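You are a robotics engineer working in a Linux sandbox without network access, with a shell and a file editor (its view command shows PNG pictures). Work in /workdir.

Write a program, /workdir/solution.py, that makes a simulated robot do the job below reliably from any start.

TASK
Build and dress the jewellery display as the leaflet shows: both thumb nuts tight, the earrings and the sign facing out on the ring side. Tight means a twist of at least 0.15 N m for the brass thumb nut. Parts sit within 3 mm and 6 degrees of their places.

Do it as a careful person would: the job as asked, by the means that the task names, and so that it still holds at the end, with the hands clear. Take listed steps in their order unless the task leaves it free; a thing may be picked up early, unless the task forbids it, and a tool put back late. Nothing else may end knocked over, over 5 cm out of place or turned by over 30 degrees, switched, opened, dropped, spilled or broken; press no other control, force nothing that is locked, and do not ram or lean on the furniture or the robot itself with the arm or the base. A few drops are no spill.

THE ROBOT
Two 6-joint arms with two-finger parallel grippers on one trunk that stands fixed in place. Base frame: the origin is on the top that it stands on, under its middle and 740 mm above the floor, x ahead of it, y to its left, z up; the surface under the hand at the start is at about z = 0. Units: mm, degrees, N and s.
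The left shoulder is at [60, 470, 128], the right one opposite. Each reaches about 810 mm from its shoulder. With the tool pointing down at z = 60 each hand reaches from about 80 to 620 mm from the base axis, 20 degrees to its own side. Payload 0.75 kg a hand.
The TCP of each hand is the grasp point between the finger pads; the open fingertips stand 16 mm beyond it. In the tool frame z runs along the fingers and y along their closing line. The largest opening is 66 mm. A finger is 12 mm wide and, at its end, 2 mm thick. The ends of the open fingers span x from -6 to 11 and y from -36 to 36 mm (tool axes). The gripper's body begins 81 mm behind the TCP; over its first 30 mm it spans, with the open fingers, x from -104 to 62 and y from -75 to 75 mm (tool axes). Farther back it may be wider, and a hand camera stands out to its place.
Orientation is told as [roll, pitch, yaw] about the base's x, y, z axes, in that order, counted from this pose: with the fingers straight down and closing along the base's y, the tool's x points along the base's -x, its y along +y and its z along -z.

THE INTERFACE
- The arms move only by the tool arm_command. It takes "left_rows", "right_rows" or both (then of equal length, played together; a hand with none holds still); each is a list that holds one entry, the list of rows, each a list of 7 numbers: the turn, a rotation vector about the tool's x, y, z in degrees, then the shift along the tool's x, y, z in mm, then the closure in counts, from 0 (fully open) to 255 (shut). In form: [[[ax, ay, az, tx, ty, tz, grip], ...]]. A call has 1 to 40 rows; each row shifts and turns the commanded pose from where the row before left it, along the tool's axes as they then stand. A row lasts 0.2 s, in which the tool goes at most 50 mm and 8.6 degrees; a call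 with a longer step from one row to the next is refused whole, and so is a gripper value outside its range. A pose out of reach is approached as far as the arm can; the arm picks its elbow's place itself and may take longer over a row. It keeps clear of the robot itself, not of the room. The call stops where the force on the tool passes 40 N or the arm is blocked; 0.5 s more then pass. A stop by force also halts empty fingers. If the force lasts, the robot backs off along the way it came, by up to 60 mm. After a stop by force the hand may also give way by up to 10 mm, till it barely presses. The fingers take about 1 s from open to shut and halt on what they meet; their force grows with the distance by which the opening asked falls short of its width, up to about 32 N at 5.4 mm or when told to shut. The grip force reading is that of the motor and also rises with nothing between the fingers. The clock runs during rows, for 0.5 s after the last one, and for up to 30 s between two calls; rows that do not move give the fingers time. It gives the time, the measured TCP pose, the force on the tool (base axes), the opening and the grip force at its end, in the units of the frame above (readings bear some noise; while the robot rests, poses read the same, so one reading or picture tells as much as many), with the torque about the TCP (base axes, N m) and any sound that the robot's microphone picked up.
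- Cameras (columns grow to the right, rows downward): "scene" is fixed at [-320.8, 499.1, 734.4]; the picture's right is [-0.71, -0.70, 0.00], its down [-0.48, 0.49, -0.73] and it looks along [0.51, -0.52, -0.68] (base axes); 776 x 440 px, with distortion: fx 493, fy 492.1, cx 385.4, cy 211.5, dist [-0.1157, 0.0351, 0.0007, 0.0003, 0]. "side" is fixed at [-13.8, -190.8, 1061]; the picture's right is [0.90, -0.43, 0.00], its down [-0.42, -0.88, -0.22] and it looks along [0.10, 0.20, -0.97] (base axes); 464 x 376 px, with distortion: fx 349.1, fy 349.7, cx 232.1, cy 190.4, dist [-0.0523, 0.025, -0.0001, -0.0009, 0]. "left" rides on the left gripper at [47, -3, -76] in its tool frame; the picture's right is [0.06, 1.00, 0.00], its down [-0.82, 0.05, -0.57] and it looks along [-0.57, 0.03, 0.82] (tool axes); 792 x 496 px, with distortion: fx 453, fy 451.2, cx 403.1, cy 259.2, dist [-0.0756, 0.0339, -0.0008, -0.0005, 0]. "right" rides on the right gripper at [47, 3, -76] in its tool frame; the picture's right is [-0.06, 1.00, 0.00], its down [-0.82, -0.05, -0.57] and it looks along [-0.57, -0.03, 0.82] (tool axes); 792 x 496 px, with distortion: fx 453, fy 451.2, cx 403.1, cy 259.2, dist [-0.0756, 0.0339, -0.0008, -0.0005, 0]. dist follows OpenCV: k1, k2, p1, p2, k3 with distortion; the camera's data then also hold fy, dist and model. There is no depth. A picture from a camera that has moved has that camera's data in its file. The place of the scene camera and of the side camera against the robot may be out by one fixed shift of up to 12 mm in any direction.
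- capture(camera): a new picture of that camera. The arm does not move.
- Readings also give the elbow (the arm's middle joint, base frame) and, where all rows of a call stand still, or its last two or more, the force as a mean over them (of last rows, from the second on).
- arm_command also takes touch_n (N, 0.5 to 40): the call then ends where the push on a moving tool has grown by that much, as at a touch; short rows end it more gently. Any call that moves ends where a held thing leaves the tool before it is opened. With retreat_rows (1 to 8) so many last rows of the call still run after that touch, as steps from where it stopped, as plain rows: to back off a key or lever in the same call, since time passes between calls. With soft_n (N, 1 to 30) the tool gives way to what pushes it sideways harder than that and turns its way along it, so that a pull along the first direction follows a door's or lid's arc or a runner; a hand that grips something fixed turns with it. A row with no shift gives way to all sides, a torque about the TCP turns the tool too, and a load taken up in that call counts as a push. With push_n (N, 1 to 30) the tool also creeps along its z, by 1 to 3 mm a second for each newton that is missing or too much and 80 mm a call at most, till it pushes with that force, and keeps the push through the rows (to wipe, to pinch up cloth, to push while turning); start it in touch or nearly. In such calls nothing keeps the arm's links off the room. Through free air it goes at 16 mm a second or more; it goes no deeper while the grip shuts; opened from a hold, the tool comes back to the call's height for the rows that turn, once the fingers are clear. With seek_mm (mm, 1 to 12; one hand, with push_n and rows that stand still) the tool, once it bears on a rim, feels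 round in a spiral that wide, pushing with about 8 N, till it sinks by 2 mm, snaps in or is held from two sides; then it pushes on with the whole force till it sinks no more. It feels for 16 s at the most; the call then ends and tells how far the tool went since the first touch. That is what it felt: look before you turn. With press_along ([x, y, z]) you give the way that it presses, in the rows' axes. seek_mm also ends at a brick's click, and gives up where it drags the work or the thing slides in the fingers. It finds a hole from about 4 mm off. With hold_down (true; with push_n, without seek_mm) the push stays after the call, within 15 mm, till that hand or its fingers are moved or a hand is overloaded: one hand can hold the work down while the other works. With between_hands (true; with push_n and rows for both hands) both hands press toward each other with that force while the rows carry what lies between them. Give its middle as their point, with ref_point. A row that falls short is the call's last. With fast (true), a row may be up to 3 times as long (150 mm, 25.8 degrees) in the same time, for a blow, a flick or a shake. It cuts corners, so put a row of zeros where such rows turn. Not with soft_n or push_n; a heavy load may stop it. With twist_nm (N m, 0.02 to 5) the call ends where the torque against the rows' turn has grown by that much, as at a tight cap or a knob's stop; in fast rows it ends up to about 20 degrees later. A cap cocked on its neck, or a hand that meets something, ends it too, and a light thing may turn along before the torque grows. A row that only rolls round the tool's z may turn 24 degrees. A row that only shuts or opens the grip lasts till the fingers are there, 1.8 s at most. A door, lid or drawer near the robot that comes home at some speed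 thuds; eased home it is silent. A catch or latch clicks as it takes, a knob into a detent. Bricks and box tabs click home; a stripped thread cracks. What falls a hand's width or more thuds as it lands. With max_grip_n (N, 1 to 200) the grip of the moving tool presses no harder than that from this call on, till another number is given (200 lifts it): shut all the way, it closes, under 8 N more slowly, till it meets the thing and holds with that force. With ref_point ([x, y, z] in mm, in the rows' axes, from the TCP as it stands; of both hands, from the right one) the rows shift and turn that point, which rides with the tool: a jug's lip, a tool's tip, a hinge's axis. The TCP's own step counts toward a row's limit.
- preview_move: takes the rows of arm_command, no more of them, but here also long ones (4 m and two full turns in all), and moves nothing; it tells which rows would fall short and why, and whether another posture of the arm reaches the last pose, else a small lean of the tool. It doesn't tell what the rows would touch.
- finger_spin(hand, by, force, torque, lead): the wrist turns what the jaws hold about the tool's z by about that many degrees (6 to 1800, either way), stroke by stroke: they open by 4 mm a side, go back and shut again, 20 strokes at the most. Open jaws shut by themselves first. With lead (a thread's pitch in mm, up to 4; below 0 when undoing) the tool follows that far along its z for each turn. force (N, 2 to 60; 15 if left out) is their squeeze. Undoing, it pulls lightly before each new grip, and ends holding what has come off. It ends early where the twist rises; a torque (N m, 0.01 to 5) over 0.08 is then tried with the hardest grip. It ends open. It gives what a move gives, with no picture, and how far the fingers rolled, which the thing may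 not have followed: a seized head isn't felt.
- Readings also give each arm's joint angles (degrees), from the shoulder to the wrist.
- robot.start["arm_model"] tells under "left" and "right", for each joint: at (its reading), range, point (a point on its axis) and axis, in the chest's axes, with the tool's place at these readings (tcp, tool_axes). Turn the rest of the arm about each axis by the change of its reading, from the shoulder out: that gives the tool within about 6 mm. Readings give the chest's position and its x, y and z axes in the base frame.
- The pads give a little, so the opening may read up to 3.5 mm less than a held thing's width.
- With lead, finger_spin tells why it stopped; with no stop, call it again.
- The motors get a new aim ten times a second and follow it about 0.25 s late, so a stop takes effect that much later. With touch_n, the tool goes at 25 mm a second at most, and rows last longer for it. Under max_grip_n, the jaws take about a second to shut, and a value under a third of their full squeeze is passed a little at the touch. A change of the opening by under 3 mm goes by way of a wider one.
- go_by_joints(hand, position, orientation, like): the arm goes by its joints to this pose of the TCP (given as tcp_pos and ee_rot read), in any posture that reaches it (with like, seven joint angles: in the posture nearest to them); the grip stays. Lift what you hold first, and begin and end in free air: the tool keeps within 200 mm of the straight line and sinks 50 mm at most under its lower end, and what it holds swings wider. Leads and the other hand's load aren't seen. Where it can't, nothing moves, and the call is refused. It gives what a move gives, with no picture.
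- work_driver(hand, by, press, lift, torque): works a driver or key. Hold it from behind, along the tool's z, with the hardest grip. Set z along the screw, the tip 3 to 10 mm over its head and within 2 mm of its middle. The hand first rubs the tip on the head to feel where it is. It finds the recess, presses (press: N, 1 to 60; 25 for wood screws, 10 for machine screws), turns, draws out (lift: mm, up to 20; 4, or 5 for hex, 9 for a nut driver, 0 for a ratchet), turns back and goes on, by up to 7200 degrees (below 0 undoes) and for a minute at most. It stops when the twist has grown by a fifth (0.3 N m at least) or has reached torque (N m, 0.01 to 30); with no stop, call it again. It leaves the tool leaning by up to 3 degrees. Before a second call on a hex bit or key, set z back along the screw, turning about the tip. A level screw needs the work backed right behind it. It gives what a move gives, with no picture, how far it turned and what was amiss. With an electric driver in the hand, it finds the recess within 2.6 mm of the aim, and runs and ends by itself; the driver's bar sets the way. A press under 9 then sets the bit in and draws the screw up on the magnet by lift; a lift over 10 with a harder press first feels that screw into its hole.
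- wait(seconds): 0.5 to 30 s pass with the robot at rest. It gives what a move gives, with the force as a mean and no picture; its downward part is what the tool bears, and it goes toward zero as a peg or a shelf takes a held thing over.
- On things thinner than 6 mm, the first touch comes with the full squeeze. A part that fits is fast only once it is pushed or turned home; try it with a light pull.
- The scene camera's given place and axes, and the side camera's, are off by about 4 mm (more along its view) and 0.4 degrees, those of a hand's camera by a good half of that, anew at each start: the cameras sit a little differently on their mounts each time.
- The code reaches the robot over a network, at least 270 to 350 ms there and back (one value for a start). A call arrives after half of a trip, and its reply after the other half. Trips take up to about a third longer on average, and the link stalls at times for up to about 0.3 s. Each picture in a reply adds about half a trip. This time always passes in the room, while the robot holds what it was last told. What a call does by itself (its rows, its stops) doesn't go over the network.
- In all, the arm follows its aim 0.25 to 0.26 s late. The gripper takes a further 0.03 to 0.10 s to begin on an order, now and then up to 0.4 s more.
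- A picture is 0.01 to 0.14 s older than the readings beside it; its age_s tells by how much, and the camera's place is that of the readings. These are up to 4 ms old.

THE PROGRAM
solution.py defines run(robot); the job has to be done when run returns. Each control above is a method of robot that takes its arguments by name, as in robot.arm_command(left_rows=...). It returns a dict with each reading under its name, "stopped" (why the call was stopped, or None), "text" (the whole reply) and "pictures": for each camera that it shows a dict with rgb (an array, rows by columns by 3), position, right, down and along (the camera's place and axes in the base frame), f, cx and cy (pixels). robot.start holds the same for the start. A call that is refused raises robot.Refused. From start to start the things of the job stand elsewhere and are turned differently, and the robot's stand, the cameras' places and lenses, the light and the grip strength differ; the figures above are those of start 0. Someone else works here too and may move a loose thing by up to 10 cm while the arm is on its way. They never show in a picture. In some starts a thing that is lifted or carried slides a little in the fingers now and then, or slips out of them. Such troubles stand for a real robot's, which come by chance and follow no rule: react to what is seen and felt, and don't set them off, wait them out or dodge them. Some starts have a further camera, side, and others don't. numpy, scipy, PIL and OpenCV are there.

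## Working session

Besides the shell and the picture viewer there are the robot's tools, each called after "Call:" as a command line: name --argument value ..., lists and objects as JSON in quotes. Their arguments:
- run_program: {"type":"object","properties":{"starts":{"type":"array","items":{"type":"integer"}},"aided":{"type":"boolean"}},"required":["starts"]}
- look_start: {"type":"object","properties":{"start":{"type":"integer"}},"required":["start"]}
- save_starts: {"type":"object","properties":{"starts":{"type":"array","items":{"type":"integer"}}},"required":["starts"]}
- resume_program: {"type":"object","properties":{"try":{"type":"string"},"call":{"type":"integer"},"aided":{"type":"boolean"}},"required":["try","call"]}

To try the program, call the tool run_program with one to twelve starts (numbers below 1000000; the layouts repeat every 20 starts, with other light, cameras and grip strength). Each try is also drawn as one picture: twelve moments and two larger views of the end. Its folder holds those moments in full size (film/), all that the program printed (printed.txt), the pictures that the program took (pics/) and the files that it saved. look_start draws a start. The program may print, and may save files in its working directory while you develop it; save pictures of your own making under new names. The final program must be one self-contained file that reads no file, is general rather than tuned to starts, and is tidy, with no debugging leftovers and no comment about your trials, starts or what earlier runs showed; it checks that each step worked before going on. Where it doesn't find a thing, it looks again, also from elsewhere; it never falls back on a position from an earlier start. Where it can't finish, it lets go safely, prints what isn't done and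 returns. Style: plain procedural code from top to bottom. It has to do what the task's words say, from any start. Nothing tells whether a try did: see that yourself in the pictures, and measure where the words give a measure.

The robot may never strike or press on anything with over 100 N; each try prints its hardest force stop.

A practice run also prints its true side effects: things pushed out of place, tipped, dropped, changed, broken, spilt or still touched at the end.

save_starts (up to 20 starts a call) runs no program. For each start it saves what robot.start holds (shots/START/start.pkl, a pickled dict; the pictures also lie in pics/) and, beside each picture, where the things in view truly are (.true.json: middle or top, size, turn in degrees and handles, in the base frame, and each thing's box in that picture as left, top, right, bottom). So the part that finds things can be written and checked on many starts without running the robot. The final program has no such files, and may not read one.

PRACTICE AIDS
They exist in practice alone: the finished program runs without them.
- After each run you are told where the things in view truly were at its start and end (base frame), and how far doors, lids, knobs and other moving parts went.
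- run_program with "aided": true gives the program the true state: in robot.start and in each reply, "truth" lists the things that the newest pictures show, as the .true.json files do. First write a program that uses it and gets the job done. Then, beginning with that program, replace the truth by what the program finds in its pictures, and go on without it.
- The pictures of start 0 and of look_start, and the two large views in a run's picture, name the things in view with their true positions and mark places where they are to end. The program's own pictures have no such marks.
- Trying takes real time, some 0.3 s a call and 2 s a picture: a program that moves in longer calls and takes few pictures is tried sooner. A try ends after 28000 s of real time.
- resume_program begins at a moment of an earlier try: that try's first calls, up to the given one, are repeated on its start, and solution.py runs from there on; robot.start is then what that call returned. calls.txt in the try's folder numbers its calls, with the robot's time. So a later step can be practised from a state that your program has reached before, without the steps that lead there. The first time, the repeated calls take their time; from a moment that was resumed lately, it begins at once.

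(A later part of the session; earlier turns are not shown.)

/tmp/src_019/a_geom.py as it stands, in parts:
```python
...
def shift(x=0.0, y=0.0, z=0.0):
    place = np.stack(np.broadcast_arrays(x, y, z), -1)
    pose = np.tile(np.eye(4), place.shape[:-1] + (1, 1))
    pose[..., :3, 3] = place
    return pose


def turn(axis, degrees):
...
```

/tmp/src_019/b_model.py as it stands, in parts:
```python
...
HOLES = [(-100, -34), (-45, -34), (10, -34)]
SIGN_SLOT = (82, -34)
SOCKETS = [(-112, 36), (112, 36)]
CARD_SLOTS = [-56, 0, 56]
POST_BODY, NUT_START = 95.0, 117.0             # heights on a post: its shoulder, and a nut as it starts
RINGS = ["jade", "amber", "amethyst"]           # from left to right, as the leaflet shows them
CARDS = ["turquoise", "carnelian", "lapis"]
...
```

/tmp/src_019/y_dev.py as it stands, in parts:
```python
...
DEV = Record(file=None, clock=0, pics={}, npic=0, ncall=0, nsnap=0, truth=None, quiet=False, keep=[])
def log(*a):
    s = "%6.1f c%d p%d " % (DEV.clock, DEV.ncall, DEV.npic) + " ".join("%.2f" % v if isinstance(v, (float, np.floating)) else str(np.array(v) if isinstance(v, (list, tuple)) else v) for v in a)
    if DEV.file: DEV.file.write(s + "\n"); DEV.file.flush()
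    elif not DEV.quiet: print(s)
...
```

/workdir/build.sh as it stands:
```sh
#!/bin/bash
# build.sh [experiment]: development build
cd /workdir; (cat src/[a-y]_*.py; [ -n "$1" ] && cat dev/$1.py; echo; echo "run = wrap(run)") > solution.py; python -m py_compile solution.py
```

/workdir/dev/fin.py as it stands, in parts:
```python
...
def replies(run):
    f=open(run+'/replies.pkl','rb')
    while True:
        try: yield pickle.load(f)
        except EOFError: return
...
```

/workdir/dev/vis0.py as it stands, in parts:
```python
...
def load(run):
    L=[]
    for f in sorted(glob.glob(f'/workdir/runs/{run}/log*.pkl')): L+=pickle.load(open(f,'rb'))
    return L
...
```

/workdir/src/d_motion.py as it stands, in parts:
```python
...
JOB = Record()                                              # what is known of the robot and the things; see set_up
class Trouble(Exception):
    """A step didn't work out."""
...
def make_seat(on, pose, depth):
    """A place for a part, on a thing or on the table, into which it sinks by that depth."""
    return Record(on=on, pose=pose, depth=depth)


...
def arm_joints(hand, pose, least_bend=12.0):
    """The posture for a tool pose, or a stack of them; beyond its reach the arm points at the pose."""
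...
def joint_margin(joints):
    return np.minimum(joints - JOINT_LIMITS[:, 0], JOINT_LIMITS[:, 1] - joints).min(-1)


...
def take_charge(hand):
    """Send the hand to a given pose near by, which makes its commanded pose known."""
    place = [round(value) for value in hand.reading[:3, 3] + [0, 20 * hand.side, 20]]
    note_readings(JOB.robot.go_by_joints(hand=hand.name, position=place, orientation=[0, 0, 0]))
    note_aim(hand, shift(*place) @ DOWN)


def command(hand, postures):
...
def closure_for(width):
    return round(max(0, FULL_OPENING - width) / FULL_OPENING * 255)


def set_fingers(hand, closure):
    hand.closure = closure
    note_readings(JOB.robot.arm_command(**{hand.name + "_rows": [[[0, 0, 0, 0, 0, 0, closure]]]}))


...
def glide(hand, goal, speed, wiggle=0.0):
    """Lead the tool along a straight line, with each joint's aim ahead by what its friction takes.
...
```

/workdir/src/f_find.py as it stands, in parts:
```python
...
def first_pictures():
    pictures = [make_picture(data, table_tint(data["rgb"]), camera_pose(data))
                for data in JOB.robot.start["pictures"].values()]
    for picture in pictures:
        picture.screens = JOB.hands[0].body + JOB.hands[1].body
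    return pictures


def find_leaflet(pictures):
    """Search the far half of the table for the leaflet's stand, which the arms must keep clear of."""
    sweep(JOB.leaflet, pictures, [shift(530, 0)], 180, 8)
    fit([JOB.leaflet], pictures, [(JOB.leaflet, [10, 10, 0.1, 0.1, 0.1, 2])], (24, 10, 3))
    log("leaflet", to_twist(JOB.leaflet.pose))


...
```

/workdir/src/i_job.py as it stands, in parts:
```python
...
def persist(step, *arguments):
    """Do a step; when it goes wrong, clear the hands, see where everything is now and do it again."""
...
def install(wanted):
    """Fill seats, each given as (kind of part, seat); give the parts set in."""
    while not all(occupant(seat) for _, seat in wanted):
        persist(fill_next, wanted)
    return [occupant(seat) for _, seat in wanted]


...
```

```bash
cd /workdir && sed -n 140,350p src/d_motion.py
```

```text
    balls += [(x, y, -88, 22) for x in (-16, 8) for y in (-62, -32, 0, 32, 62)]
    balls += [(49, 0, -85, 22), (-92, 0, -115, 38), (-55, 0, -118, 32), (0, 0, -125, 48), (0, 0, -165, 45)]
    groups = [np.array([(-59.5, 0, z, 45) for z in (0, -50)] + [(0, 0, 0, 45)], float),
              np.array([(0, 0, z, 40) for z in range(0, -300, -45)], float), np.array(balls)]
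    centres = [carry(frame, group[:, :3]) for frame, group in zip(arm_frames(hand, joints), groups)]
    return np.concatenate(centres, -2), np.concatenate([group[:, 3] for group in groups])


def gaps_to(thing, points):
    """Distance of points from a thing, whose solids are taken as blocks, wedges or drums."""
    local, gaps = carry(inv(world(thing)), points), []
    for (low, high), planes in zip(thing.shape.boxes, thing.shape.hulls):
        offset, half = np.abs(local - (low + high) / 2), (high - low) / 2
        if len(planes) > 30 and np.isclose(half[0], half[1]):
            offset, half = np.stack([norm(offset[..., :2], axis=-1), offset[..., 2]], -1), half[1:]
        gaps.append(norm((offset - half).clip(min=0), axis=-1) + (offset - half).max(-1).clip(max=0))
        if len(planes) == 5:
            gaps[-1] = np.maximum(gaps[-1], (local @ planes[:, :3].T + planes[:, 3]).max(-1))
    return np.min(gaps, 0)


def clearance(hand, joints, width, load=None, skip=(), beside=(), floor=0.0):
    """For each posture, the least gap (up to 60 mm) to the table, the things and the other arm's postures."""
    centres, radii = arm_balls(hand, np.atleast_2d(joints), width)
    if load is not None:
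        skin = load.shape.points[load.shape.sharp]
        skin = carry(inv(hand.pose) @ world(load), skin[::len(skin) // 90 + 1])
        centres = np.concatenate([centres, carry(tool_pose(hand, np.atleast_2d(joints)), skin)], 1)
        radii = np.r_[radii, np.ones(len(skin))]
    radii = np.broadcast_to(radii, centres.shape[:2])
    gaps = (np.minimum(centres[..., 2] - floor, SIDE_ROOM - np.abs(centres[..., 1])) - radii).clip(max=60)
    for thing in JOB.things:
        if thing is not load and thing not in skip:
            middle = carry(world(thing), [thing.shape.middle])
            near = norm(centres - middle, axis=-1) - radii < thing.shape.radius + 60
            gaps[near] = np.minimum(gaps[near], gaps_to(thing, centres[near]) - radii[near])
    for posture in beside:
        others, sizes = arm_balls(other_hand(hand), posture, FULL_OPENING)
        between = cdist(centres.reshape(-1, 3), others) - sizes
        gaps = np.minimum(gaps, between.min(1).reshape(gaps.shape) - radii - 20)
    overhead = norm((arm_frames(hand, joints)[1][..., :3, 3] - hand.shoulder)[..., :2], axis=-1)
    return np.minimum(gaps.min(1), overhead - 90)       # over its shoulder, the wrist can't be steered


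def sag(hand, joints):
    heights = tool_pose(hand, np.asarray(joints)[..., None, :] + 0.01 * np.eye(7, 6))[..., 2, 3]
    return JOINT_SAG * np.degrees(heights[..., 6:] - heights[..., :6]) / 10


def note_aim(hand, aim):
    """Take this as the commanded pose; the target is the posture in which it leaves the arm."""
    hand.aim, hand.target = aim, true_joints(hand, aim)
    for _ in range(5):
        hand.target = true_joints(hand, aim) + sag(hand, hand.target)


def send(hand, postures):
    """Lead the arm through the postures, a row for each; tell why it stopped, if it did."""
    poses = reading_at(hand, postures - sag(hand, postures))
    for batch in np.array_split(poses, -(-len(poses) // 40)):
        rows, aim = [], hand.aim
        for pose in batch:
            step = np.round(to_twist(inv(aim) @ pose) * ROW_GRAIN) / ROW_GRAIN
            rows.append([*map(float, np.roll(step, 3)), int(hand.closure)])
            aim = aim @ from_twist(step)
        reply = JOB.robot.arm_command(**{hand.name + "_rows": [rows]})
        stopped = reply["stopped"] or ("out of reach" if "out of reach" in reply["text"] else None)
        note_readings(reply)
        note_aim(hand, hand.reading if stopped else aim)
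        if stopped:
            return stopped
    return None


def take_charge(hand):
    """Send the hand to a given pose near by, which makes its commanded pose known."""
    place = [round(value) for value in hand.reading[:3, 3] + [0, 20 * hand.side, 20]]
    note_readings(JOB.robot.go_by_joints(hand=hand.name, position=place, orientation=[0, 0, 0]))
    note_aim(hand, shift(*place) @ DOWN)


def command(hand, postures):
    stopped = send(hand, postures)
    part = hand.held
    if part and ("left the tool" in (stopped or "") or hand.width < HOLDS[part.kind].width - 8):
        lose(part)
        hand.held = None
        raise Trouble("the %s has slipped out of the fingers" % part.kind)
    if stopped:
        raise Trouble(stopped)


def ramp(hand, start, end, pace=1.0):
    """Postures from one to another that start and end gently and keep within what a row may do."""
    poses = tool_pose(hand, np.linspace(start, end, 9))
    steps = np.array([to_twist(step) for step in inv(poses[:-1]) @ poses[1:]])
    rows = 8 * max(norm(steps[:, :3], axis=1).max() / 45, norm(steps[:, 3:], axis=1).max() / 8.2) / pace
    count = int(np.ceil(rows)) + 2
    speeds = np.minimum(np.minimum(np.arange(1, count + 1), np.arange(count, 0, -1)), 3)
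    return start + (end - start) * np.cumsum(speeds)[:, None] / speeds.sum()


def plan_route(hand, goal, leeway):
    """Postures that lead to the goal and keep well clear of everything but at the two ends; None if there are none."""
    ends, beside = np.array([hand.joints, goal]), [other_hand(hand).joints]
    end_gaps = clearance(hand, ends, hand.width, hand.held, beside=beside)

    def shortfall(postures):
        away = cdist(tool_pose(hand, postures)[:, :3, 3], tool_pose(hand, ends)[:, :3, 3])
        wanted = (end_gaps - 0.2 * np.abs(end_gaps) - 1 + 0.25 * (away - 30).clip(min=0)).min(1).clip(max=25)
        return (wanted - clearance(hand, postures, hand.width, hand.held, beside=beside)).clip(min=0)

    raised = arm_joints(hand, shift(z=[[30], [60], [95], [135], [190], [250]]) @ tool_pose(hand, ends), 20)
    scattered = np.linspace(*ends, 70) + JOB.random.normal([0, -15, 0, 0, 0, 0], [15, 15, 20, 15, 15, 30], (70, 6))
    stops = np.vstack([*(ends + wrapped(raised - ends)), scattered]).clip(*JOINT_LIMITS.T)
    stops = np.vstack([ends, stops[shortfall(stops) < 6]])
    costs, shortfalls = cdist(stops / JOINT_RATES, stops / JOINT_RATES) + 0.6, {}
    while True:
        route, previous = [1], dijkstra(costs, indices=0, return_predecessors=True)[1]
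        while route[0] != 0:
            route.insert(0, previous[route[0]])
        legs = list(zip(route, route[1:]))
        if all(leg in shortfalls for leg in legs):
            break
        for a, b in set(legs) - set(shortfalls):
            count = int(np.abs((stops[b] - stops[a]) * [10, 10, 7, 5, 5, 2.5]).max() / 20) + 3
            shortfalls[a, b] = shortfall(np.linspace(stops[a], stops[b], count)).max()
            costs[a, b] += 2 * shortfalls[a, b]
    if max(shortfalls[leg] for leg in legs) > 1 or len(shortfalls) > 100: log("route", len(legs), len(shortfalls), [shortfalls[leg] for leg in legs], end_gaps)
    return list(stops[route[1:]]) if max(shortfalls[leg] for leg in legs) < leeway else None


def follow(hand, route):
    hand.lag = np.zeros(6)
    command(hand, np.vstack([ramp(hand, a, b) for a, b in zip([hand.target] + route, route)] + 2 * route[-1:]))


def travel(hand, goal):
    route = plan_route(hand, goal, 10) or plan_route(hand, goal, 15)
    if route is None:
        raise Trouble("no clear way for the %s arm" % hand.name)
    follow(hand, route)


def travel_to(hand, pose):
    travel(hand, arm_joints(hand, within_reach(hand, pose)))


def closure_for(width):
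    return round(max(0, FULL_OPENING - width) / FULL_OPENING * 255)


def set_fingers(hand, closure):
    hand.closure = closure
    note_readings(JOB.robot.arm_command(**{hand.name + "_rows": [[[0, 0, 0, 0, 0, 0, closure]]]}))


def relax(hand, weight=0.6):
    """Aim the arm at where it is, so that it bears down with only that share of its friction."""
    command(hand, ramp(hand, hand.target, hand.joints - JOINT_PLAY * [0, weight, 0, 0, 0, 0]))


def glide(hand, goal, speed, wiggle=0.0):
    """Lead the tool along a straight line, with each joint's aim ahead by what its friction takes.

    With a wiggle, the wrist stirs the fingertips in a spiral that grows to that radius.
    """
    start = tool_pose(hand, hand.joints)
    twist = to_twist(inv(start) @ goal)
    count = int(max(norm(twist[:3]) / (0.2 * speed), norm(twist[3:]) / 3)) + 1
    path = arm_joints(hand, np.array([start @ from_twist(twist * min(1, (k + 1) / count)) for k in range(count + 1)]))
    path += np.abs(JOINT_PLAY) * np.tanh((path[-1] - hand.joints) / 0.5)
    spiral = np.degrees(wiggle / TOOL) * np.linspace(0.2, 1, count) * np.exp(1.1j * np.arange(count))
    path[:-1, 3:5] += np.c_[spiral.real / np.sin(np.radians(hand.joints[4])), spiral.imag]
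    command(hand, path)


def swung_to(hand, joints, goal, tips):
    """The posture in which the shoulder alone has brought the tips (points on the tool) to their height at the goal."""
    for _ in range(3):
        place, wanted = carry(np.array([tool_pose(hand, joints), goal]), tips).mean(1)
        joints = joints + [0, np.degrees((place - wanted)[2] / norm((place - hand.shoulder)[:2])), 0, 0, 0, 0]
    return joints


def landing_miss(hand, goal, tips):
    """How far from their goal the tips would land if the shoulder alone lowered them."""
    return norm(carry(tool_pose(hand, swung_to(hand, hand.joints, goal, tips)) - goal, tips), axis=1).max()


def settle(hand, goal, tips, tolerance, hover=0):
    """Bring the tips to their goal, or that far above it. Each joint comes from the same side each time."""
    posture = swung_to(hand, arm_joints(hand, goal), shift(z=hover) @ goal, tips)
    for attempt in range(12):
        path = posture + hand.lag - JOINT_PLAY + np.outer([1, 0.75, 0.5, 0.25, 0, 0], JOINT_SWING)
        command(hand, np.vstack([ramp(hand, hand.target, path[0])[1:], path]))
        hand.lag = (hand.lag + (posture - hand.joints) * max(0.25, 0.7 / (1 + attempt))).clip(-1.5, 1.5)
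        miss = landing_miss(hand, goal, tips) if hover else norm(carry(hand.pose - goal, tips))
        log("settle", miss, hand.joints - posture, hand.lag)
        if miss < tolerance * (1 + attempt / 10):
            return


def lower(hand, goal, tips):
    """Lower the tips by the shoulder alone, while friction holds the other joints where they have settled."""
    start, way = hand.joints - JOINT_PLAY * [0, 1, 0, 0, 0, 0], swung_to(hand, hand.joints, goal, tips) - hand.joints
    command(hand, start + np.outer([0, 0.3, 0.6, 0.8, 1, 1], way))
```

```bash
cd /workdir && python - <<'E'
import pickle,glob
S={20:("cone","lift",0),21:("cone","tilt",40),22:("post","tilt",30),23:("jade","over",0),24:("nut","lift",0),26:("nut","over",0),27:("shelf","lift",0),28:("turquoise","lift",0),29:("sign","lift",0),30:("sign","back",0),34:("shelf","back",0),35:("jade","lift",0)}
T={}
for s,v in S.items():
    r=pickle.load(open(f'runs/019_start{s}/replies.pkl','rb'))[1]
    T[tuple(r['left_tcp_pos']+r['right_tcp_pos'])]=v
open('dev/x30.py','w').write('''
SCEN = %r
_pick_up, _line_up = pick_up, line_up
def drop(hand):
    log("INJECT drop")
    set_fingers(hand, closure_for(hand.width + 8)); set_fingers(hand, 255)
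    command(hand, [hand.target])
def pick_up(part, way):
    _pick_up(part, way)
    kind, how, angle = DEV.scen
    if part.kind == kind and how in ("lift", "tilt") and not DEV.done:
        DEV.done = True; hand = way.hand
        if angle:
            opts = [hand.pose @ turn(Y, a) for a in (angle, -angle)]
            glide(hand, max(opts, key=lambda p: joint_margin(arm_joints(hand, p))), 50)
        drop(hand)
def line_up(part, way, hands, stance):
    kind, how, angle = DEV.scen
    if part.kind == kind and how in ("over", "back") and not DEV.done:
        DEV.done = True; hand = way.hand
        if how == "back": raise Trouble("injected")
        glide(hand, shift(*(JOB.base.pose[:3, :3] @ ([25, 25, 0] if kind == "jade" else [-25 * np.sign(way.seat.on.on.pose[0, 3]), -45, 0]))) @ hand.pose, 40)
        drop(hand)
    return _line_up(part, way, hands, stance)
def build(undone):
    key = np.array(JOB.robot.start["left_tcp_pos"] + JOB.robot.start["right_tcp_pos"])
    DEV.scen = SCEN[min(SCEN, key=lambda k: norm(key - k))]; DEV.done = False
    print(DEV.scen); kind = DEV.scen[0]; JOB.troubles = 8
    for hand in JOB.hands:
        take_charge(hand)
    base = JOB.base
    find_leaflet(first_pictures())
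    JOB.things.append(JOB.leaflet)
    persist(calibrate, base)
    JOB.things.append(base)
    persist(take_stock)
    if kind in ("cone", "jade"):
        cones = install([("cone", make_seat(base, shift(*at, 19), 7)) for at in HOLES[:3 if kind == "cone" else 1]])
        if kind == "jade": install([(stone, make_seat(cone, shift(z=12), 42)) for stone, cone in zip(RINGS, cones)])
        return
    if kind == "sign":
        install([("sign", make_seat(base, shift(*SIGN_SLOT, 16), 10))]); return
    frame = [("post", make_seat(base, shift(*at, 10), 16)) for at in SOCKETS]
    frame.append(("shelf", make_seat(base, shift(0, SOCKETS[0][1], 10 + POST_BODY), 24)))
    if kind == "nut":
        for nut in [thing for thing in JOB.things if thing.kind == "nut"]:
            persist(fetch_out, nut, frame)
    posts = install(frame[:2])
    if kind == "post": return
    shelf, = install(frame[2:])
    if kind == "shelf": return
    if kind == "nut":
        install([("nut", make_seat(post, shift(z=NUT_START), 2)) for post in posts]); return
    slots = [make_seat(shelf, shift(x, 0, 6), 10) for x in CARD_SLOTS]
    for stone in CARDS:
        JOB.slots[stone] += slots
    install(list(zip(CARDS, slots))[:1])
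'''%T)
print(T)
E
./build.sh x30
```

```text
{(362.3, 207.3, 216.4, 319.4, -148.5, 216.1): ('cone', 'lift', 0), (276.0, 85.0, 272.0, 327.7, -130.2, 267.4): ('cone', 'tilt', 40), (287.3, 11.3, 214.4, 367.5, -308.7, 239.5): ('post', 'tilt', 30), (351.4, 29.4, 215.1, 335.4, -249.3, 271.6): ('jade', 'over', 0), (338.0, 103.0, 215.4, 359.8, -211.7, 216.5): ('nut', 'lift', 0), (365.3, 202.0, 216.5, 367.4, -197.2, 216.4): ('nut', 'over', 0), (319.6, 149.8, 216.1, 275.2, -84.1, 266.6): ('shelf', 'lift', 0), (299.1, 190.1, 277.4, 328.2, -126.3, 215.9): ('turquoise', 'lift', 0), (375.4, 181.8, 215.9, 326.6, -130.4, 215.7): ('sign', 'lift', 0), (343.7, 75.4, 214.9, 403.8, -299.4, 243.5): ('sign', 'back', 0), (325.5, 135.3, 216.8, 312.3, -163.8, 217.7): ('shelf', 'back', 0), (333.3, 115.9, 215.8, 310.7, -167.3, 251.4): ('jade', 'lift', 0)}
```

Call:
run_program --starts '[20,21,22,23,24,26,27,28,29,30,34,35]' --aided true

```text
start 20: the program ran to its end; ended at 402 s after 175 calls; force stops 0; side effects: none; picture: runs/022_start20/film.png
truly, at the start (base frame, mm): display base middle [301.0, 7.0, 13.0], turned -87.0 degrees; square post middle [340.0, 192.0, 60.0], turned -112.0 degrees; square post middle [401.0, -83.0, 60.0], turned -86.0 degrees; slotted shelf middle [195.0, 10.0, 8.0], turned -90.0 degrees; ring cone middle [67.0, 201.0, 27.0], turned 112.0 degrees; jade ring middle [331.0, 302.0, 5.0], turned 113.0 degrees; ring cone middle [452.0, 305.0, 27.0], turned -19.0 degrees; amber ring middle [110.0, 149.0, 5.0], turned -56.0 degrees; ring cone middle [277.0, 214.0, 27.0], turned -17.0 degrees; amethyst ring middle [126.0, 332.0, 5.0], turned 100.0 degrees; turquoise earring card middle [172.0, -377.0, 41.0], turned -89.0 degrees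; carnelian earring card middle [241.0, -291.0, 41.0], turned -89.0 degrees; lapis earring card middle [171.0, -292.0, 41.0], turned -89.0 degrees; small sign middle [241.0, -376.0, 31.0], turned -89.0 degrees; brass thumb nut middle [95.0, -6.0, 8.0], turned 79.0 degrees; brass thumb nut middle [17.0, -293.0, 8.0], turned -147.0 degrees
truly, at the end (base frame, mm): display base middle [301.0, 7.0, 13.0], turned -87.0 degrees; square post middle [340.0, 192.0, 60.0], turned -112.0 degrees; square post middle [401.0, -83.0, 60.0], turned -86.0 degrees; slotted shelf middle [195.0, 10.0, 8.0], turned -90.0 degrees; ring cone middle [265.0, 50.0, 46.0], turned 111.0 degrees; jade ring middle [331.0, 302.0, 5.0], turned 113.0 degrees; ring cone middle [262.0, 105.0, 46.0], turned 77.0 degrees; amber ring middle [110.0, 149.0, 5.0], turned -56.0 degrees; ring cone middle [268.0, -5.0, 46.0], turned 46.0 degrees; amethyst ring middle [126.0, 332.0, 5.0], turned 100.0 degrees; turquoise earring card middle [172.0, -377.0, 41.0], turned -89.0 degrees; carnelian earring card middle [241.0, -291.0, 41.0], turned -89.0 degrees; lapis earring card middle [171.0, -292.0, 41.0], turned -89.0 degrees; small sign middle [241.0, -376.0, 31.0], turned -89.0 degrees; brass thumb nut middle [95.0, -6.0, 8.0], turned 79.0 degrees; brass thumb nut middle [17.0, -293.0, 8.0], turned -147.0 degrees
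('cone', 'lift', 0)
Not done: cones, rings, sign, posts, shelf, nuts, tightening the nuts, earring cards, straightening the cards

start 21: the program ran to its end; ended at 592 s after 230 calls; force stops 0; side effects: none; picture: runs/022_start21/film.png
truly, at the start (base frame, mm): display base middle [407.0, 16.0, 13.0], turned -89.0 degrees; square post middle [433.0, 180.0, 60.0], turned -89.0 degrees; square post middle [419.0, -199.0, 60.0], turned -58.0 degrees; slotted shelf middle [127.0, -95.0, 8.0], turned 73.0 degrees; ring cone middle [246.0, 87.0, 27.0], turned 142.0 degrees; jade ring middle [516.0, 60.0, 5.0], turned 12.0 degrees; ring cone middle [189.0, 143.0, 27.0], turned -51.0 degrees; amber ring middle [230.0, 341.0, 5.0], turned -128.0 degrees; ring cone middle [324.0, 260.0, 27.0], turned 157.0 degrees; amethyst ring middle [461.0, 396.0, 5.0], turned -109.0 degrees; turquoise earring card middle [388.0, -405.0, 41.0], turned -64.0 degrees; carnelian earring card middle [413.0, -298.0, 41.0], turned -64.0 degrees; lapis earring card middle [350.0, -329.0, 41.0], turned -64.0 degrees; small sign middle [450.0, -374.0, 31.0], turned -64.0 degrees; brass thumb nut middle [286.0, 151.0, 8.0], turned 141.0 degrees; brass thumb nut middle [524.0, -246.0, 8.0], turned -99.0 degrees
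truly, at the end (base frame, mm): display base middle [407.0, 16.0, 13.0], turned -89.0 degrees; square post middle [433.0, 180.0, 60.0], turned -89.0 degrees; square post middle [419.0, -199.0, 60.0], turned -58.0 degrees; slotted shelf middle [127.0, -95.0, 8.0], turned 73.0 degrees; ring cone middle [374.0, 5.0, 46.0], turned -17.0 degrees; jade ring middle [516.0, 60.0, 5.0], turned 12.0 degrees; ring cone middle [373.0, 115.0, 46.0], turned -154.0 degrees; amber ring middle [230.0, 341.0, 5.0], turned -128.0 degrees; ring cone middle [373.0, 60.0, 46.0], turned -7.0 degrees; amethyst ring middle [461.0, 396.0, 5.0], turned -109.0 degrees; turquoise earring card middle [388.0, -405.0, 41.0], turned -64.0 degrees; carnelian earring card middle [413.0, -298.0, 41.0], turned -64.0 degrees; lapis earring card middle [350.0, -329.0, 41.0], turned -64.0 degrees; small sign middle [450.0, -374.0, 31.0], turned -64.0 degrees; brass thumb nut middle [286.0, 151.0, 8.0], turned 141.0 degrees; brass thumb nut middle [524.0, -246.0, 8.0], turned -99.0 degrees
('cone', 'tilt', 40)
Trying again: the cone has slipped out of the fingers
Not done: cones, rings, sign, posts, shelf, nuts, tightening the nuts, earring cards, straightening the cards

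start 22: the program ran to its end; ended at 1112 s after 462 calls; force stops 0; side effects: none; picture: runs/022_start22/film.png
truly, at the start (base frame, mm): display base middle [288.0, 8.0, 13.0], turned -97.0 degrees; square post middle [304.0, 198.0, 60.0], turned -66.0 degrees; square post middle [381.0, -205.0, 60.0], turned -63.0 degrees; slotted shelf middle [118.0, -117.0, 8.0], turned -94.0 degrees; ring cone middle [120.0, 112.0, 27.0], turned 107.0 degrees; jade ring middle [246.0, 336.0, 5.0], turned -72.0 degrees; ring cone middle [88.0, 284.0, 27.0], turned -144.0 degrees; amber ring middle [181.0, 286.0, 5.0], turned -160.0 degrees; ring cone middle [407.0, 301.0, 27.0], turned -35.0 degrees; amethyst ring middle [405.0, -54.0, 5.0], turned -132.0 degrees; turquoise earring card middle [228.0, -273.0, 41.0], turned -107.0 degrees; carnelian earring card middle [320.0, -213.0, 41.0], turned -107.0 degrees; lapis earring card middle [253.0, -192.0, 41.0], turned -107.0 degrees; small sign middle [294.0, -294.0, 31.0], turned -107.0 degrees; brass thumb nut middle [253.0, 216.0, 8.0], turned -70.0 degrees; brass thumb nut middle [204.0, -387.0, 8.0], turned -93.0 degrees
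truly, at the end (base frame, mm): display base middle [288.0, 7.0, 13.0], turned -97.0 degrees; square post middle [266.0, 177.0, 10.0], turned -63.0 degrees; square post middle [338.0, 115.0, 70.0], turned -97.0 degrees; slotted shelf middle [118.0, -117.0, 8.0], turned -94.0 degrees; ring cone middle [120.0, 112.0, 27.0], turned 107.0 degrees; jade ring middle [246.0, 336.0, 5.0], turned -72.0 degrees; ring cone middle [88.0, 284.0, 27.0], turned -144.0 degrees; amber ring middle [181.0, 286.0, 5.0], turned -160.0 degrees; ring cone middle [407.0, 301.0, 27.0], turned -35.0 degrees; amethyst ring middle [405.0, -54.0, 5.0], turned -132.0 degrees; turquoise earring card middle [228.0, -273.0, 41.0], turned -107.0 degrees; carnelian earring card middle [320.0, -213.0, 41.0], turned -107.0 degrees; lapis earring card middle [253.0, -192.0, 41.0], turned -107.0 degrees; small sign middle [294.0, -294.0, 31.0], turned -107.0 degrees; brass thumb nut middle [253.0, 216.0, 8.0], turned -70.0 degrees; brass thumb nut middle [204.0, -387.0, 8.0], turned -93.0 degrees
('post', 'tilt', 30)
Trying again: the post has slipped out of the fingers
Trying again: the post doesn't go into its place
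Giving up: the post doesn't go into its place
Not done: cones, rings, sign, posts, shelf, nuts, tightening the nuts, earring cards, straightening the cards

start 23: the program ran to its end; ended at 886 s after 363 calls; force stops 0; side effects: none; picture: runs/022_start23/film.png
truly, at the start (base frame, mm): display base middle [344.0, -38.0, 13.0], turned -103.0 degrees; square post middle [439.0, 205.0, 60.0], turned -96.0 degrees; square post middle [417.0, -220.0, 60.0], turned -125.0 degrees; slotted shelf middle [155.0, -96.0, 8.0], turned -82.0 degrees; ring cone middle [407.0, 140.0, 27.0], turned 95.0 degrees; jade ring middle [300.0, 189.0, 5.0], turned -92.0 degrees; ring cone middle [487.0, 22.0, 27.0], turned -35.0 degrees; amber ring middle [273.0, 398.0, 5.0], turned 19.0 degrees; ring cone middle [290.0, 325.0, 27.0], turned -7.0 degrees; amethyst ring middle [493.0, 139.0, 5.0], turned 27.0 degrees; turquoise earring card middle [304.0, -372.0, 41.0], turned -90.0 degrees; carnelian earring card middle [374.0, -287.0, 41.0], turned -90.0 degrees; lapis earring card middle [304.0, -287.0, 41.0], turned -90.0 degrees; small sign middle [373.0, -372.0, 31.0], turned -90.0 degrees; brass thumb nut middle [321.0, 271.0, 8.0], turned 131.0 degrees; brass thumb nut middle [468.0, -294.0, 8.0], turned -27.0 degrees
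truly, at the end (base frame, mm): display base middle [344.0, -38.0, 13.0], turned -103.0 degrees; square post middle [439.0, 205.0, 60.0], turned -96.0 degrees; square post middle [417.0, -220.0, 60.0], turned -125.0 degrees; slotted shelf middle [155.0, -96.0, 8.0], turned -82.0 degrees; ring cone middle [407.0, 140.0, 27.0], turned 95.0 degrees; jade ring middle [352.0, 39.0, 31.0], turned 35.0 degrees; ring cone middle [487.0, 22.0, 27.0], turned -35.0 degrees; amber ring middle [273.0, 398.0, 5.0], turned 19.0 degrees; ring cone middle [333.0, 66.0, 46.0], turned 99.0 degrees; amethyst ring middle [493.0, 139.0, 5.0], turned 27.0 degrees; turquoise earring card middle [304.0, -372.0, 41.0], turned -90.0 degrees; carnelian earring card middle [374.0, -287.0, 41.0], turned -90.0 degrees; lapis earring card middle [304.0, -287.0, 41.0], turned -90.0 degrees; small sign middle [373.0, -372.0, 31.0], turned -90.0 degrees; brass thumb nut middle [321.0, 271.0, 8.0], turned 131.0 degrees; brass thumb nut middle [468.0, -294.0, 8.0], turned -27.0 degrees
('jade', 'over', 0)
Trying again: the jade has slipped out of the fingers
Trying again: not found: jade
Giving up: not found: jade
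Not done: cones, rings, sign, posts, shelf, nuts, tightening the nuts, earring cards, straightening the cards

start 24: the program ran to its end; ended at 870 s after 366 calls; force stops 0; side effects: none; picture: runs/022_start24/film.png
truly, at the start (base frame, mm): display base middle [387.0, -59.0, 13.0], turned -90.0 degrees; square post middle [499.0, 187.0, 60.0], turned -94.0 degrees; square post middle [390.0, -288.0, 60.0], turned -104.0 degrees; slotted shelf middle [220.0, -98.0, 8.0], turned 90.0 degrees; ring cone middle [486.0, 64.0, 27.0], turned -112.0 degrees; jade ring middle [213.0, 86.0, 5.0], turned 18.0 degrees; ring cone middle [368.0, 374.0, 27.0], turned -165.0 degrees; amber ring middle [132.0, 268.0, 5.0], turned 20.0 degrees; ring cone middle [147.0, -6.0, 27.0], turned 30.0 degrees; amethyst ring middle [433.0, 191.0, 5.0], turned -79.0 degrees; turquoise earring card middle [241.0, -374.0, 41.0], turned -105.0 degrees; carnelian earring card middle [331.0, -309.0, 41.0], turned -105.0 degrees; lapis earring card middle [263.0, -291.0, 41.0], turned -105.0 degrees; small sign middle [308.0, -391.0, 31.0], turned -105.0 degrees; brass thumb nut middle [429.0, 137.0, 8.0], turned 9.0 degrees; brass thumb nut middle [286.0, -144.0, 8.0], turned 128.0 degrees
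truly, at the end (base frame, mm): display base middle [387.0, -59.0, 13.0], turned -90.0 degrees; square post middle [423.0, 53.0, 70.0], turned -180.0 degrees; square post middle [423.0, -171.0, 70.0], turned 180.0 degrees; slotted shelf middle [423.0, -60.0, 113.0], turned -90.0 degrees; ring cone middle [486.0, 64.0, 27.0], turned -112.0 degrees; jade ring middle [213.0, 86.0, 5.0], turned 18.0 degrees; ring cone middle [368.0, 374.0, 27.0], turned -165.0 degrees; amber ring middle [132.0, 268.0, 5.0], turned 20.0 degrees; ring cone middle [147.0, -6.0, 27.0], turned 30.0 degrees; amethyst ring middle [433.0, 191.0, 5.0], turned -79.0 degrees; turquoise earring card middle [241.0, -374.0, 41.0], turned -105.0 degrees; carnelian earring card middle [331.0, -309.0, 41.0], turned -105.0 degrees; lapis earring card middle [263.0, -291.0, 41.0], turned -105.0 degrees; small sign middle [308.0, -391.0, 31.0], turned -105.0 degrees; brass thumb nut middle [423.0, 53.0, 135.0], turned 32.0 degrees; brass thumb nut middle [423.0, -171.0, 135.0], turned -150.0 degrees
('nut', 'lift', 0)
Trying again: the nut has slipped out of the fingers
Not done: cones, rings, sign, posts, shelf, nuts, tightening the nuts, earring cards, straightening the cards

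start 26: the program ran to its end; ended at 1001 s after 428 calls; force stops 0; side effects: none; picture: runs/022_start26/film.png
truly, at the start (base frame, mm): display base middle [415.0, 10.0, 13.0], turned -90.0 degrees; square post middle [423.0, 235.0, 60.0], turned -99.0 degrees; square post middle [458.0, -241.0, 60.0], turned -64.0 degrees; slotted shelf middle [268.0, -32.0, 8.0], turned 92.0 degrees; ring cone middle [129.0, 220.0, 27.0], turned 116.0 degrees; jade ring middle [291.0, 145.0, 5.0], turned 113.0 degrees; ring cone middle [494.0, 315.0, 27.0], turned -100.0 degrees; amber ring middle [475.0, 240.0, 5.0], turned 6.0 degrees; ring cone middle [341.0, 187.0, 27.0], turned 179.0 degrees; amethyst ring middle [308.0, 232.0, 5.0], turned 120.0 degrees; turquoise earring card middle [261.0, -302.0, 41.0], turned -92.0 degrees; carnelian earring card middle [335.0, -221.0, 41.0], turned -92.0 degrees; lapis earring card middle [265.0, -218.0, 41.0], turned -92.0 degrees; small sign middle [330.0, -305.0, 31.0], turned -92.0 degrees; brass thumb nut middle [317.0, 303.0, 8.0], turned -96.0 degrees; brass thumb nut middle [404.0, -307.0, 8.0], turned 101.0 degrees
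truly, at the end (base frame, mm): display base middle [415.0, 10.0, 13.0], turned -90.0 degrees; square post middle [451.0, 122.0, 70.0], turned -90.0 degrees; square post middle [451.0, -102.0, 70.0], turned -90.0 degrees; slotted shelf middle [451.0, 9.0, 113.0], turned 90.0 degrees; ring cone middle [129.0, 220.0, 27.0], turned 116.0 degrees; ring cone middle [494.0, 315.0, 27.0], turned -100.0 degrees; amber ring middle [475.0, 240.0, 5.0], turned 6.0 degrees; ring cone middle [341.0, 187.0, 27.0], turned 179.0 degrees; amethyst ring middle [308.0, 232.0, 5.0], turned 120.0 degrees; turquoise earring card middle [261.0, -302.0, 41.0], turned -92.0 degrees; carnelian earring card middle [335.0, -221.0, 41.0], turned -92.0 degrees; lapis earring card middle [265.0, -218.0, 41.0], turned -92.0 degrees; small sign middle [330.0, -305.0, 31.0], turned -92.0 degrees; brass thumb nut middle [405.0, 98.0, 34.0], turned 16.0 degrees; brass thumb nut middle [404.0, -307.0, 8.0], turned 101.0 degrees; card stock block middle [297.0, -266.0, 9.0], turned -92.0 degrees
('nut', 'over', 0)
Trying again: the nut has slipped out of the fingers
Trying again: not found: nut
Giving up: not found: nut
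Not done: cones, rings, sign, posts, shelf, nuts, tightening the nuts, earring cards, straightening the cards

start 27: the program ran to its end; ended at 532 s after 216 calls; force stops 0; side effects: none; picture: runs/022_start27/film.png
truly, at the start (base frame, mm): display base middle [392.0, 23.0, 13.0], turned -95.0 degrees; square post middle [392.0, 261.0, 60.0], turned -84.0 degrees; square post middle [449.0, -217.0, 60.0], turned -70.0 degrees; slotted shelf middle [186.0, 69.0, 8.0], turned -104.0 degrees; ring cone middle [279.0, 452.0, 27.0], turned -156.0 degrees; jade ring middle [333.0, 232.0, 5.0], turned 0.0 degrees; ring cone middle [288.0, 190.0, 27.0], turned -92.0 degrees; amber ring middle [61.0, 185.0, 5.0], turned 53.0 degrees; ring cone middle [227.0, 273.0, 27.0], turned -96.0 degrees; amethyst ring middle [136.0, 259.0, 5.0], turned 42.0 degrees; turquoise earring card middle [257.0, -333.0, 41.0], turned -88.0 degrees; carnelian earring card middle [323.0, -246.0, 41.0], turned -88.0 degrees; lapis earring card middle [253.0, -249.0, 41.0], turned -88.0 degrees; small sign middle [326.0, -331.0, 31.0], turned -88.0 degrees; brass thumb nut middle [400.0, 198.0, 8.0], turned -121.0 degrees; brass thumb nut middle [387.0, -268.0, 8.0], turned 74.0 degrees
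truly, at the end (base frame, mm): display base middle [392.0, 23.0, 13.0], turned -95.0 degrees; square post middle [437.0, 131.0, 70.0], turned -5.0 degrees; square post middle [418.0, -92.0, 70.0], turned -5.0 degrees; slotted shelf middle [427.0, 19.0, 113.0], turned 85.0 degrees; ring cone middle [279.0, 452.0, 27.0], turned -156.0 degrees; jade ring middle [333.0, 232.0, 5.0], turned 0.0 degrees; ring cone middle [288.0, 190.0, 27.0], turned -92.0 degrees; amber ring middle [61.0, 185.0, 5.0], turned 53.0 degrees; ring cone middle [227.0, 273.0, 27.0], turned -96.0 degrees; amethyst ring middle [136.0, 259.0, 5.0], turned 42.0 degrees; turquoise earring card middle [257.0, -333.0, 41.0], turned -88.0 degrees; carnelian earring card middle [323.0, -246.0, 41.0], turned -88.0 degrees; lapis earring card middle [253.0, -249.0, 41.0], turned -88.0 degrees; small sign middle [326.0, -331.0, 31.0], turned -88.0 degrees; brass thumb nut middle [400.0, 198.0, 8.0], turned -121.0 degrees; brass thumb nut middle [387.0, -268.0, 8.0], turned 74.0 degrees
('shelf', 'lift', 0)
Trying again: the shelf has slipped out of the fingers
Not done: cones, rings, sign, posts, shelf, nuts, tightening the nuts, earring cards, straightening the cards

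start 28: the program ran to its end; ended at 796 s after 338 calls; force stops 0; side effects: none; picture: runs/022_start28/film.png
truly, at the start (base frame, mm): display base middle [354.0, -11.0, 13.0], turned -86.0 degrees; square post middle [448.0, 220.0, 60.0], turned -100.0 degrees; square post middle [436.0, -194.0, 60.0], turned -59.0 degrees; slotted shelf middle [239.0, -24.0, 8.0], turned 90.0 degrees; ring cone middle [151.0, 192.0, 27.0], turned 39.0 degrees; jade ring middle [178.0, -10.0, 5.0], turned 9.0 degrees; ring cone middle [313.0, 238.0, 27.0], turned -35.0 degrees; amber ring middle [513.0, 310.0, 5.0], turned -65.0 degrees; ring cone middle [427.0, 168.0, 27.0], turned 28.0 degrees; amethyst ring middle [221.0, 279.0, 5.0], turned 168.0 degrees; turquoise earring card middle [271.0, -329.0, 41.0], turned -61.0 degrees; carnelian earring card middle [291.0, -221.0, 41.0], turned -61.0 degrees; lapis earring card middle [230.0, -255.0, 41.0], turned -61.0 degrees; small sign middle [332.0, -295.0, 31.0], turned -61.0 degrees; brass thumb nut middle [134.0, 57.0, 8.0], turned 88.0 degrees; brass thumb nut middle [459.0, 51.0, 8.0], turned -139.0 degrees
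truly, at the end (base frame, mm): display base middle [354.0, -11.0, 13.0], turned -86.0 degrees; square post middle [382.0, 103.0, 70.0], turned -86.0 degrees; square post middle [397.0, -120.0, 70.0], turned -86.0 degrees; slotted shelf middle [390.0, -8.0, 113.0], turned 94.0 degrees; ring cone middle [151.0, 192.0, 27.0], turned 39.0 degrees; jade ring middle [178.0, -10.0, 5.0], turned 9.0 degrees; ring cone middle [313.0, 238.0, 27.0], turned -35.0 degrees; amber ring middle [513.0, 310.0, 5.0], turned -65.0 degrees; ring cone middle [427.0, 168.0, 27.0], turned 28.0 degrees; amethyst ring middle [221.0, 279.0, 5.0], turned 168.0 degrees; turquoise earring card middle [381.0, 48.0, 144.0], turned -86.0 degrees; carnelian earring card middle [290.0, -221.0, 41.0], turned -62.0 degrees; lapis earring card middle [228.0, -255.0, 41.0], turned -62.0 degrees; small sign middle [330.0, -296.0, 31.0], turned -62.0 degrees; brass thumb nut middle [134.0, 57.0, 8.0], turned 88.0 degrees; brass thumb nut middle [459.0, 51.0, 8.0], turned -139.0 degrees
('turquoise', 'lift', 0)
Trying again: the shelf has slipped out of the fingers
Trying again: the turquoise isn't where it was expected
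Not done: cones, rings, sign, posts, shelf, nuts, tightening the nuts, earring cards, straightening the cards

start 29: the program ran to its end; ended at 482 s after 198 calls; force stops 0; side effects: none; picture: runs/022_start29/film.png
truly, at the start (base frame, mm): display base middle [415.0, -33.0, 13.0], turned -91.0 degrees; square post middle [479.0, 171.0, 60.0], turned -63.0 degrees; square post middle [363.0, -260.0, 60.0], turned -71.0 degrees; slotted shelf middle [164.0, -235.0, 8.0], turned -175.0 degrees; ring cone middle [251.0, -44.0, 27.0], turned 61.0 degrees; jade ring middle [256.0, -141.0, 5.0], turned 136.0 degrees; ring cone middle [111.0, 244.0, 27.0], turned -157.0 degrees; amber ring middle [323.0, 193.0, 5.0], turned 68.0 degrees; ring cone middle [314.0, 256.0, 27.0], turned 52.0 degrees; amethyst ring middle [357.0, 376.0, 5.0], turned -143.0 degrees; turquoise earring card middle [343.0, -434.0, 41.0], turned -88.0 degrees; carnelian earring card middle [411.0, -347.0, 41.0], turned -88.0 degrees; lapis earring card middle [341.0, -349.0, 41.0], turned -88.0 degrees; small sign middle [413.0, -431.0, 31.0], turned -88.0 degrees; brass thumb nut middle [294.0, 78.0, 8.0], turned -105.0 degrees; brass thumb nut middle [510.0, 54.0, 8.0], turned -79.0 degrees
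truly, at the end (base frame, mm): display base middle [415.0, -33.0, 13.0], turned -91.0 degrees; square post middle [479.0, 171.0, 60.0], turned -63.0 degrees; square post middle [363.0, -260.0, 60.0], turned -71.0 degrees; slotted shelf middle [164.0, -235.0, 8.0], turned -175.0 degrees; ring cone middle [251.0, -44.0, 27.0], turned 61.0 degrees; jade ring middle [256.0, -141.0, 5.0], turned 136.0 degrees; ring cone middle [111.0, 244.0, 27.0], turned -157.0 degrees; amber ring middle [323.0, 193.0, 5.0], turned 68.0 degrees; ring cone middle [314.0, 256.0, 27.0], turned 52.0 degrees; amethyst ring middle [357.0, 376.0, 5.0], turned -143.0 degrees; turquoise earring card middle [342.0, -433.0, 41.0], turned -89.0 degrees; carnelian earring card middle [410.0, -347.0, 41.0], turned -89.0 degrees; lapis earring card middle [340.0, -348.0, 41.0], turned -89.0 degrees; small sign middle [380.0, -114.0, 39.0], turned -91.0 degrees; brass thumb nut middle [294.0, 78.0, 8.0], turned -105.0 degrees; brass thumb nut middle [510.0, 54.0, 8.0], turned -79.0 degrees
('sign', 'lift', 0)
Trying again: out of reach
Not done: cones, rings, sign, posts, shelf, nuts, tightening the nuts, earring cards, straightening the cards

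start 30: the program ran to its end; ended at 470 s after 184 calls; force stops 0; side effects: none; picture: runs/022_start30/film.png
truly, at the start (base frame, mm): display base middle [439.0, -47.0, 13.0], turned -93.0 degrees; square post middle [447.0, 184.0, 60.0], turned -77.0 degrees; square post middle [363.0, -223.0, 60.0], turned -54.0 degrees; slotted shelf middle [160.0, -140.0, 8.0], turned -109.0 degrees; ring cone middle [210.0, 195.0, 27.0], turned -133.0 degrees; jade ring middle [261.0, 163.0, 5.0], turned -54.0 degrees; ring cone middle [341.0, 256.0, 27.0], turned 3.0 degrees; amber ring middle [395.0, 203.0, 5.0], turned 31.0 degrees; ring cone middle [334.0, 106.0, 27.0], turned -107.0 degrees; amethyst ring middle [218.0, 84.0, 5.0], turned -179.0 degrees; turquoise earring card middle [319.0, -455.0, 41.0], turned -76.0 degrees; carnelian earring card middle [366.0, -355.0, 41.0], turned -76.0 degrees; lapis earring card middle [298.0, -373.0, 41.0], turned -76.0 degrees; small sign middle [387.0, -438.0, 31.0], turned -76.0 degrees; brass thumb nut middle [438.0, 331.0, 8.0], turned 153.0 degrees; brass thumb nut middle [300.0, -248.0, 8.0], turned -87.0 degrees
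truly, at the end (base frame, mm): display base middle [439.0, -47.0, 13.0], turned -93.0 degrees; square post middle [447.0, 184.0, 60.0], turned -77.0 degrees; square post middle [363.0, -223.0, 60.0], turned -54.0 degrees; slotted shelf middle [160.0, -140.0, 8.0], turned -109.0 degrees; ring cone middle [210.0, 195.0, 27.0], turned -133.0 degrees; jade ring middle [261.0, 163.0, 5.0], turned -54.0 degrees; ring cone middle [341.0, 256.0, 27.0], turned 3.0 degrees; amber ring middle [395.0, 203.0, 5.0], turned 31.0 degrees; ring cone middle [334.0, 106.0, 27.0], turned -107.0 degrees; amethyst ring middle [218.0, 84.0, 5.0], turned -179.0 degrees; turquoise earring card middle [316.0, -453.0, 41.0], turned -76.0 degrees; carnelian earring card middle [362.0, -353.0, 41.0], turned -76.0 degrees; lapis earring card middle [295.0, -371.0, 41.0], turned -76.0 degrees; small sign middle [401.0, -127.0, 39.0], turned -93.0 degrees; brass thumb nut middle [438.0, 331.0, 8.0], turned 153.0 degrees; brass thumb nut middle [300.0, -248.0, 8.0], turned -87.0 degrees
('sign', 'back', 0)
Trying again: injected
Not done: cones, rings, sign, posts, shelf, nuts, tightening the nuts, earring cards, straightening the cards

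start 34: the program ran to its end; ended at 661 s after 282 calls; force stops 0; side effects: none; picture: runs/022_start34/film.png
truly, at the start (base frame, mm): display base middle [294.0, 54.0, 13.0], turned -91.0 degrees; square post middle [349.0, 258.0, 60.0], turned -57.0 degrees; square post middle [393.0, -206.0, 60.0], turned -96.0 degrees; slotted shelf middle [190.0, -15.0, 8.0], turned -91.0 degrees; ring cone middle [85.0, -41.0, 27.0], turned -5.0 degrees; jade ring middle [273.0, 343.0, 5.0], turned -57.0 degrees; ring cone middle [178.0, 154.0, 27.0], turned 92.0 degrees; amber ring middle [428.0, 284.0, 5.0], turned 124.0 degrees; ring cone middle [203.0, 378.0, 27.0], turned -69.0 degrees; amethyst ring middle [103.0, 284.0, 5.0], turned -37.0 degrees; turquoise earring card middle [191.0, -365.0, 41.0], turned -61.0 degrees; carnelian earring card middle [212.0, -257.0, 41.0], turned -61.0 degrees; lapis earring card middle [151.0, -290.0, 41.0], turned -61.0 degrees; small sign middle [252.0, -332.0, 31.0], turned -61.0 degrees; brass thumb nut middle [202.0, 285.0, 8.0], turned -65.0 degrees; brass thumb nut middle [494.0, -272.0, 8.0], turned 35.0 degrees
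truly, at the end (base frame, mm): display base middle [294.0, 54.0, 13.0], turned -91.0 degrees; square post middle [332.0, 165.0, 70.0], turned 89.0 degrees; square post middle [329.0, -59.0, 70.0], turned 0.0 degrees; slotted shelf middle [330.0, 53.0, 113.0], turned -91.0 degrees; ring cone middle [85.0, -41.0, 27.0], turned -5.0 degrees; ring cone middle [178.0, 154.0, 27.0], turned 92.0 degrees; amber ring middle [428.0, 284.0, 5.0], turned 124.0 degrees; ring cone middle [203.0, 378.0, 27.0], turned -69.0 degrees; amethyst ring middle [103.0, 284.0, 5.0], turned -37.0 degrees; turquoise earring card middle [191.0, -365.0, 41.0], turned -61.0 degrees; carnelian earring card middle [212.0, -257.0, 41.0], turned -61.0 degrees; lapis earring card middle [151.0, -290.0, 41.0], turned -61.0 degrees; small sign middle [252.0, -332.0, 31.0], turned -61.0 degrees; brass thumb nut middle [202.0, 285.0, 8.0], turned -65.0 degrees; brass thumb nut middle [494.0, -272.0, 8.0], turned 35.0 degrees; card stock block middle [204.0, -315.0, 9.0], turned -61.0 degrees
('shelf', 'back', 0)
Trying again: injected
Not done: cones, rings, sign, posts, shelf, nuts, tightening the nuts, earring cards, straightening the cards

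start 35: the program ran to its end; ended at 486 s after 200 calls; force stops 0; side effects: none; picture: runs/022_start35/film.png
truly, at the start (base frame, mm): display base middle [405.0, -25.0, 13.0], turned -91.0 degrees; square post middle [404.0, 139.0, 60.0], turned -99.0 degrees; square post middle [361.0, -250.0, 60.0], turned -117.0 degrees; slotted shelf middle [301.0, 25.0, 8.0], turned 88.0 degrees; ring cone middle [371.0, 224.0, 27.0], turned -173.0 degrees; jade ring middle [482.0, 169.0, 5.0], turned -73.0 degrees; ring cone middle [262.0, 301.0, 27.0], turned 103.0 degrees; amber ring middle [181.0, 125.0, 5.0], turned 114.0 degrees; ring cone middle [238.0, 246.0, 27.0], turned -98.0 degrees; amethyst ring middle [499.0, -107.0, 5.0], turned -84.0 degrees; turquoise earring card middle [175.0, -282.0, 41.0], turned -105.0 degrees; carnelian earring card middle [265.0, -217.0, 41.0], turned -105.0 degrees; lapis earring card middle [197.0, -199.0, 41.0], turned -105.0 degrees; small sign middle [243.0, -299.0, 31.0], turned -105.0 degrees; brass thumb nut middle [305.0, 215.0, 8.0], turned 53.0 degrees; brass thumb nut middle [207.0, -109.0, 8.0], turned -30.0 degrees
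truly, at the end (base frame, mm): display base middle [405.0, -25.0, 13.0], turned -91.0 degrees; square post middle [404.0, 139.0, 60.0], turned -99.0 degrees; square post middle [361.0, -250.0, 60.0], turned -117.0 degrees; slotted shelf middle [301.0, 25.0, 8.0], turned 88.0 degrees; ring cone middle [373.0, 75.0, 46.0], turned -23.0 degrees; jade ring middle [373.0, 74.0, 36.0], turned 62.0 degrees; ring cone middle [262.0, 301.0, 27.0], turned 103.0 degrees; amber ring middle [181.0, 125.0, 5.0], turned 114.0 degrees; ring cone middle [238.0, 246.0, 27.0], turned -98.0 degrees; amethyst ring middle [499.0, -107.0, 5.0], turned -84.0 degrees; turquoise earring card middle [175.0, -282.0, 41.0], turned -105.0 degrees; carnelian earring card middle [265.0, -217.0, 41.0], turned -105.0 degrees; lapis earring card middle [197.0, -199.0, 41.0], turned -105.0 degrees; small sign middle [243.0, -299.0, 31.0], turned -105.0 degrees; brass thumb nut middle [305.0, 215.0, 8.0], turned 53.0 degrees; brass thumb nut middle [207.0, -109.0, 8.0], turned -30.0 degrees
('jade', 'lift', 0)
Trying again: the jade has slipped out of the fingers
Not done: cones, rings, sign, posts, shelf, nuts, tightening the nuts, earring cards, straightening the cards
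```

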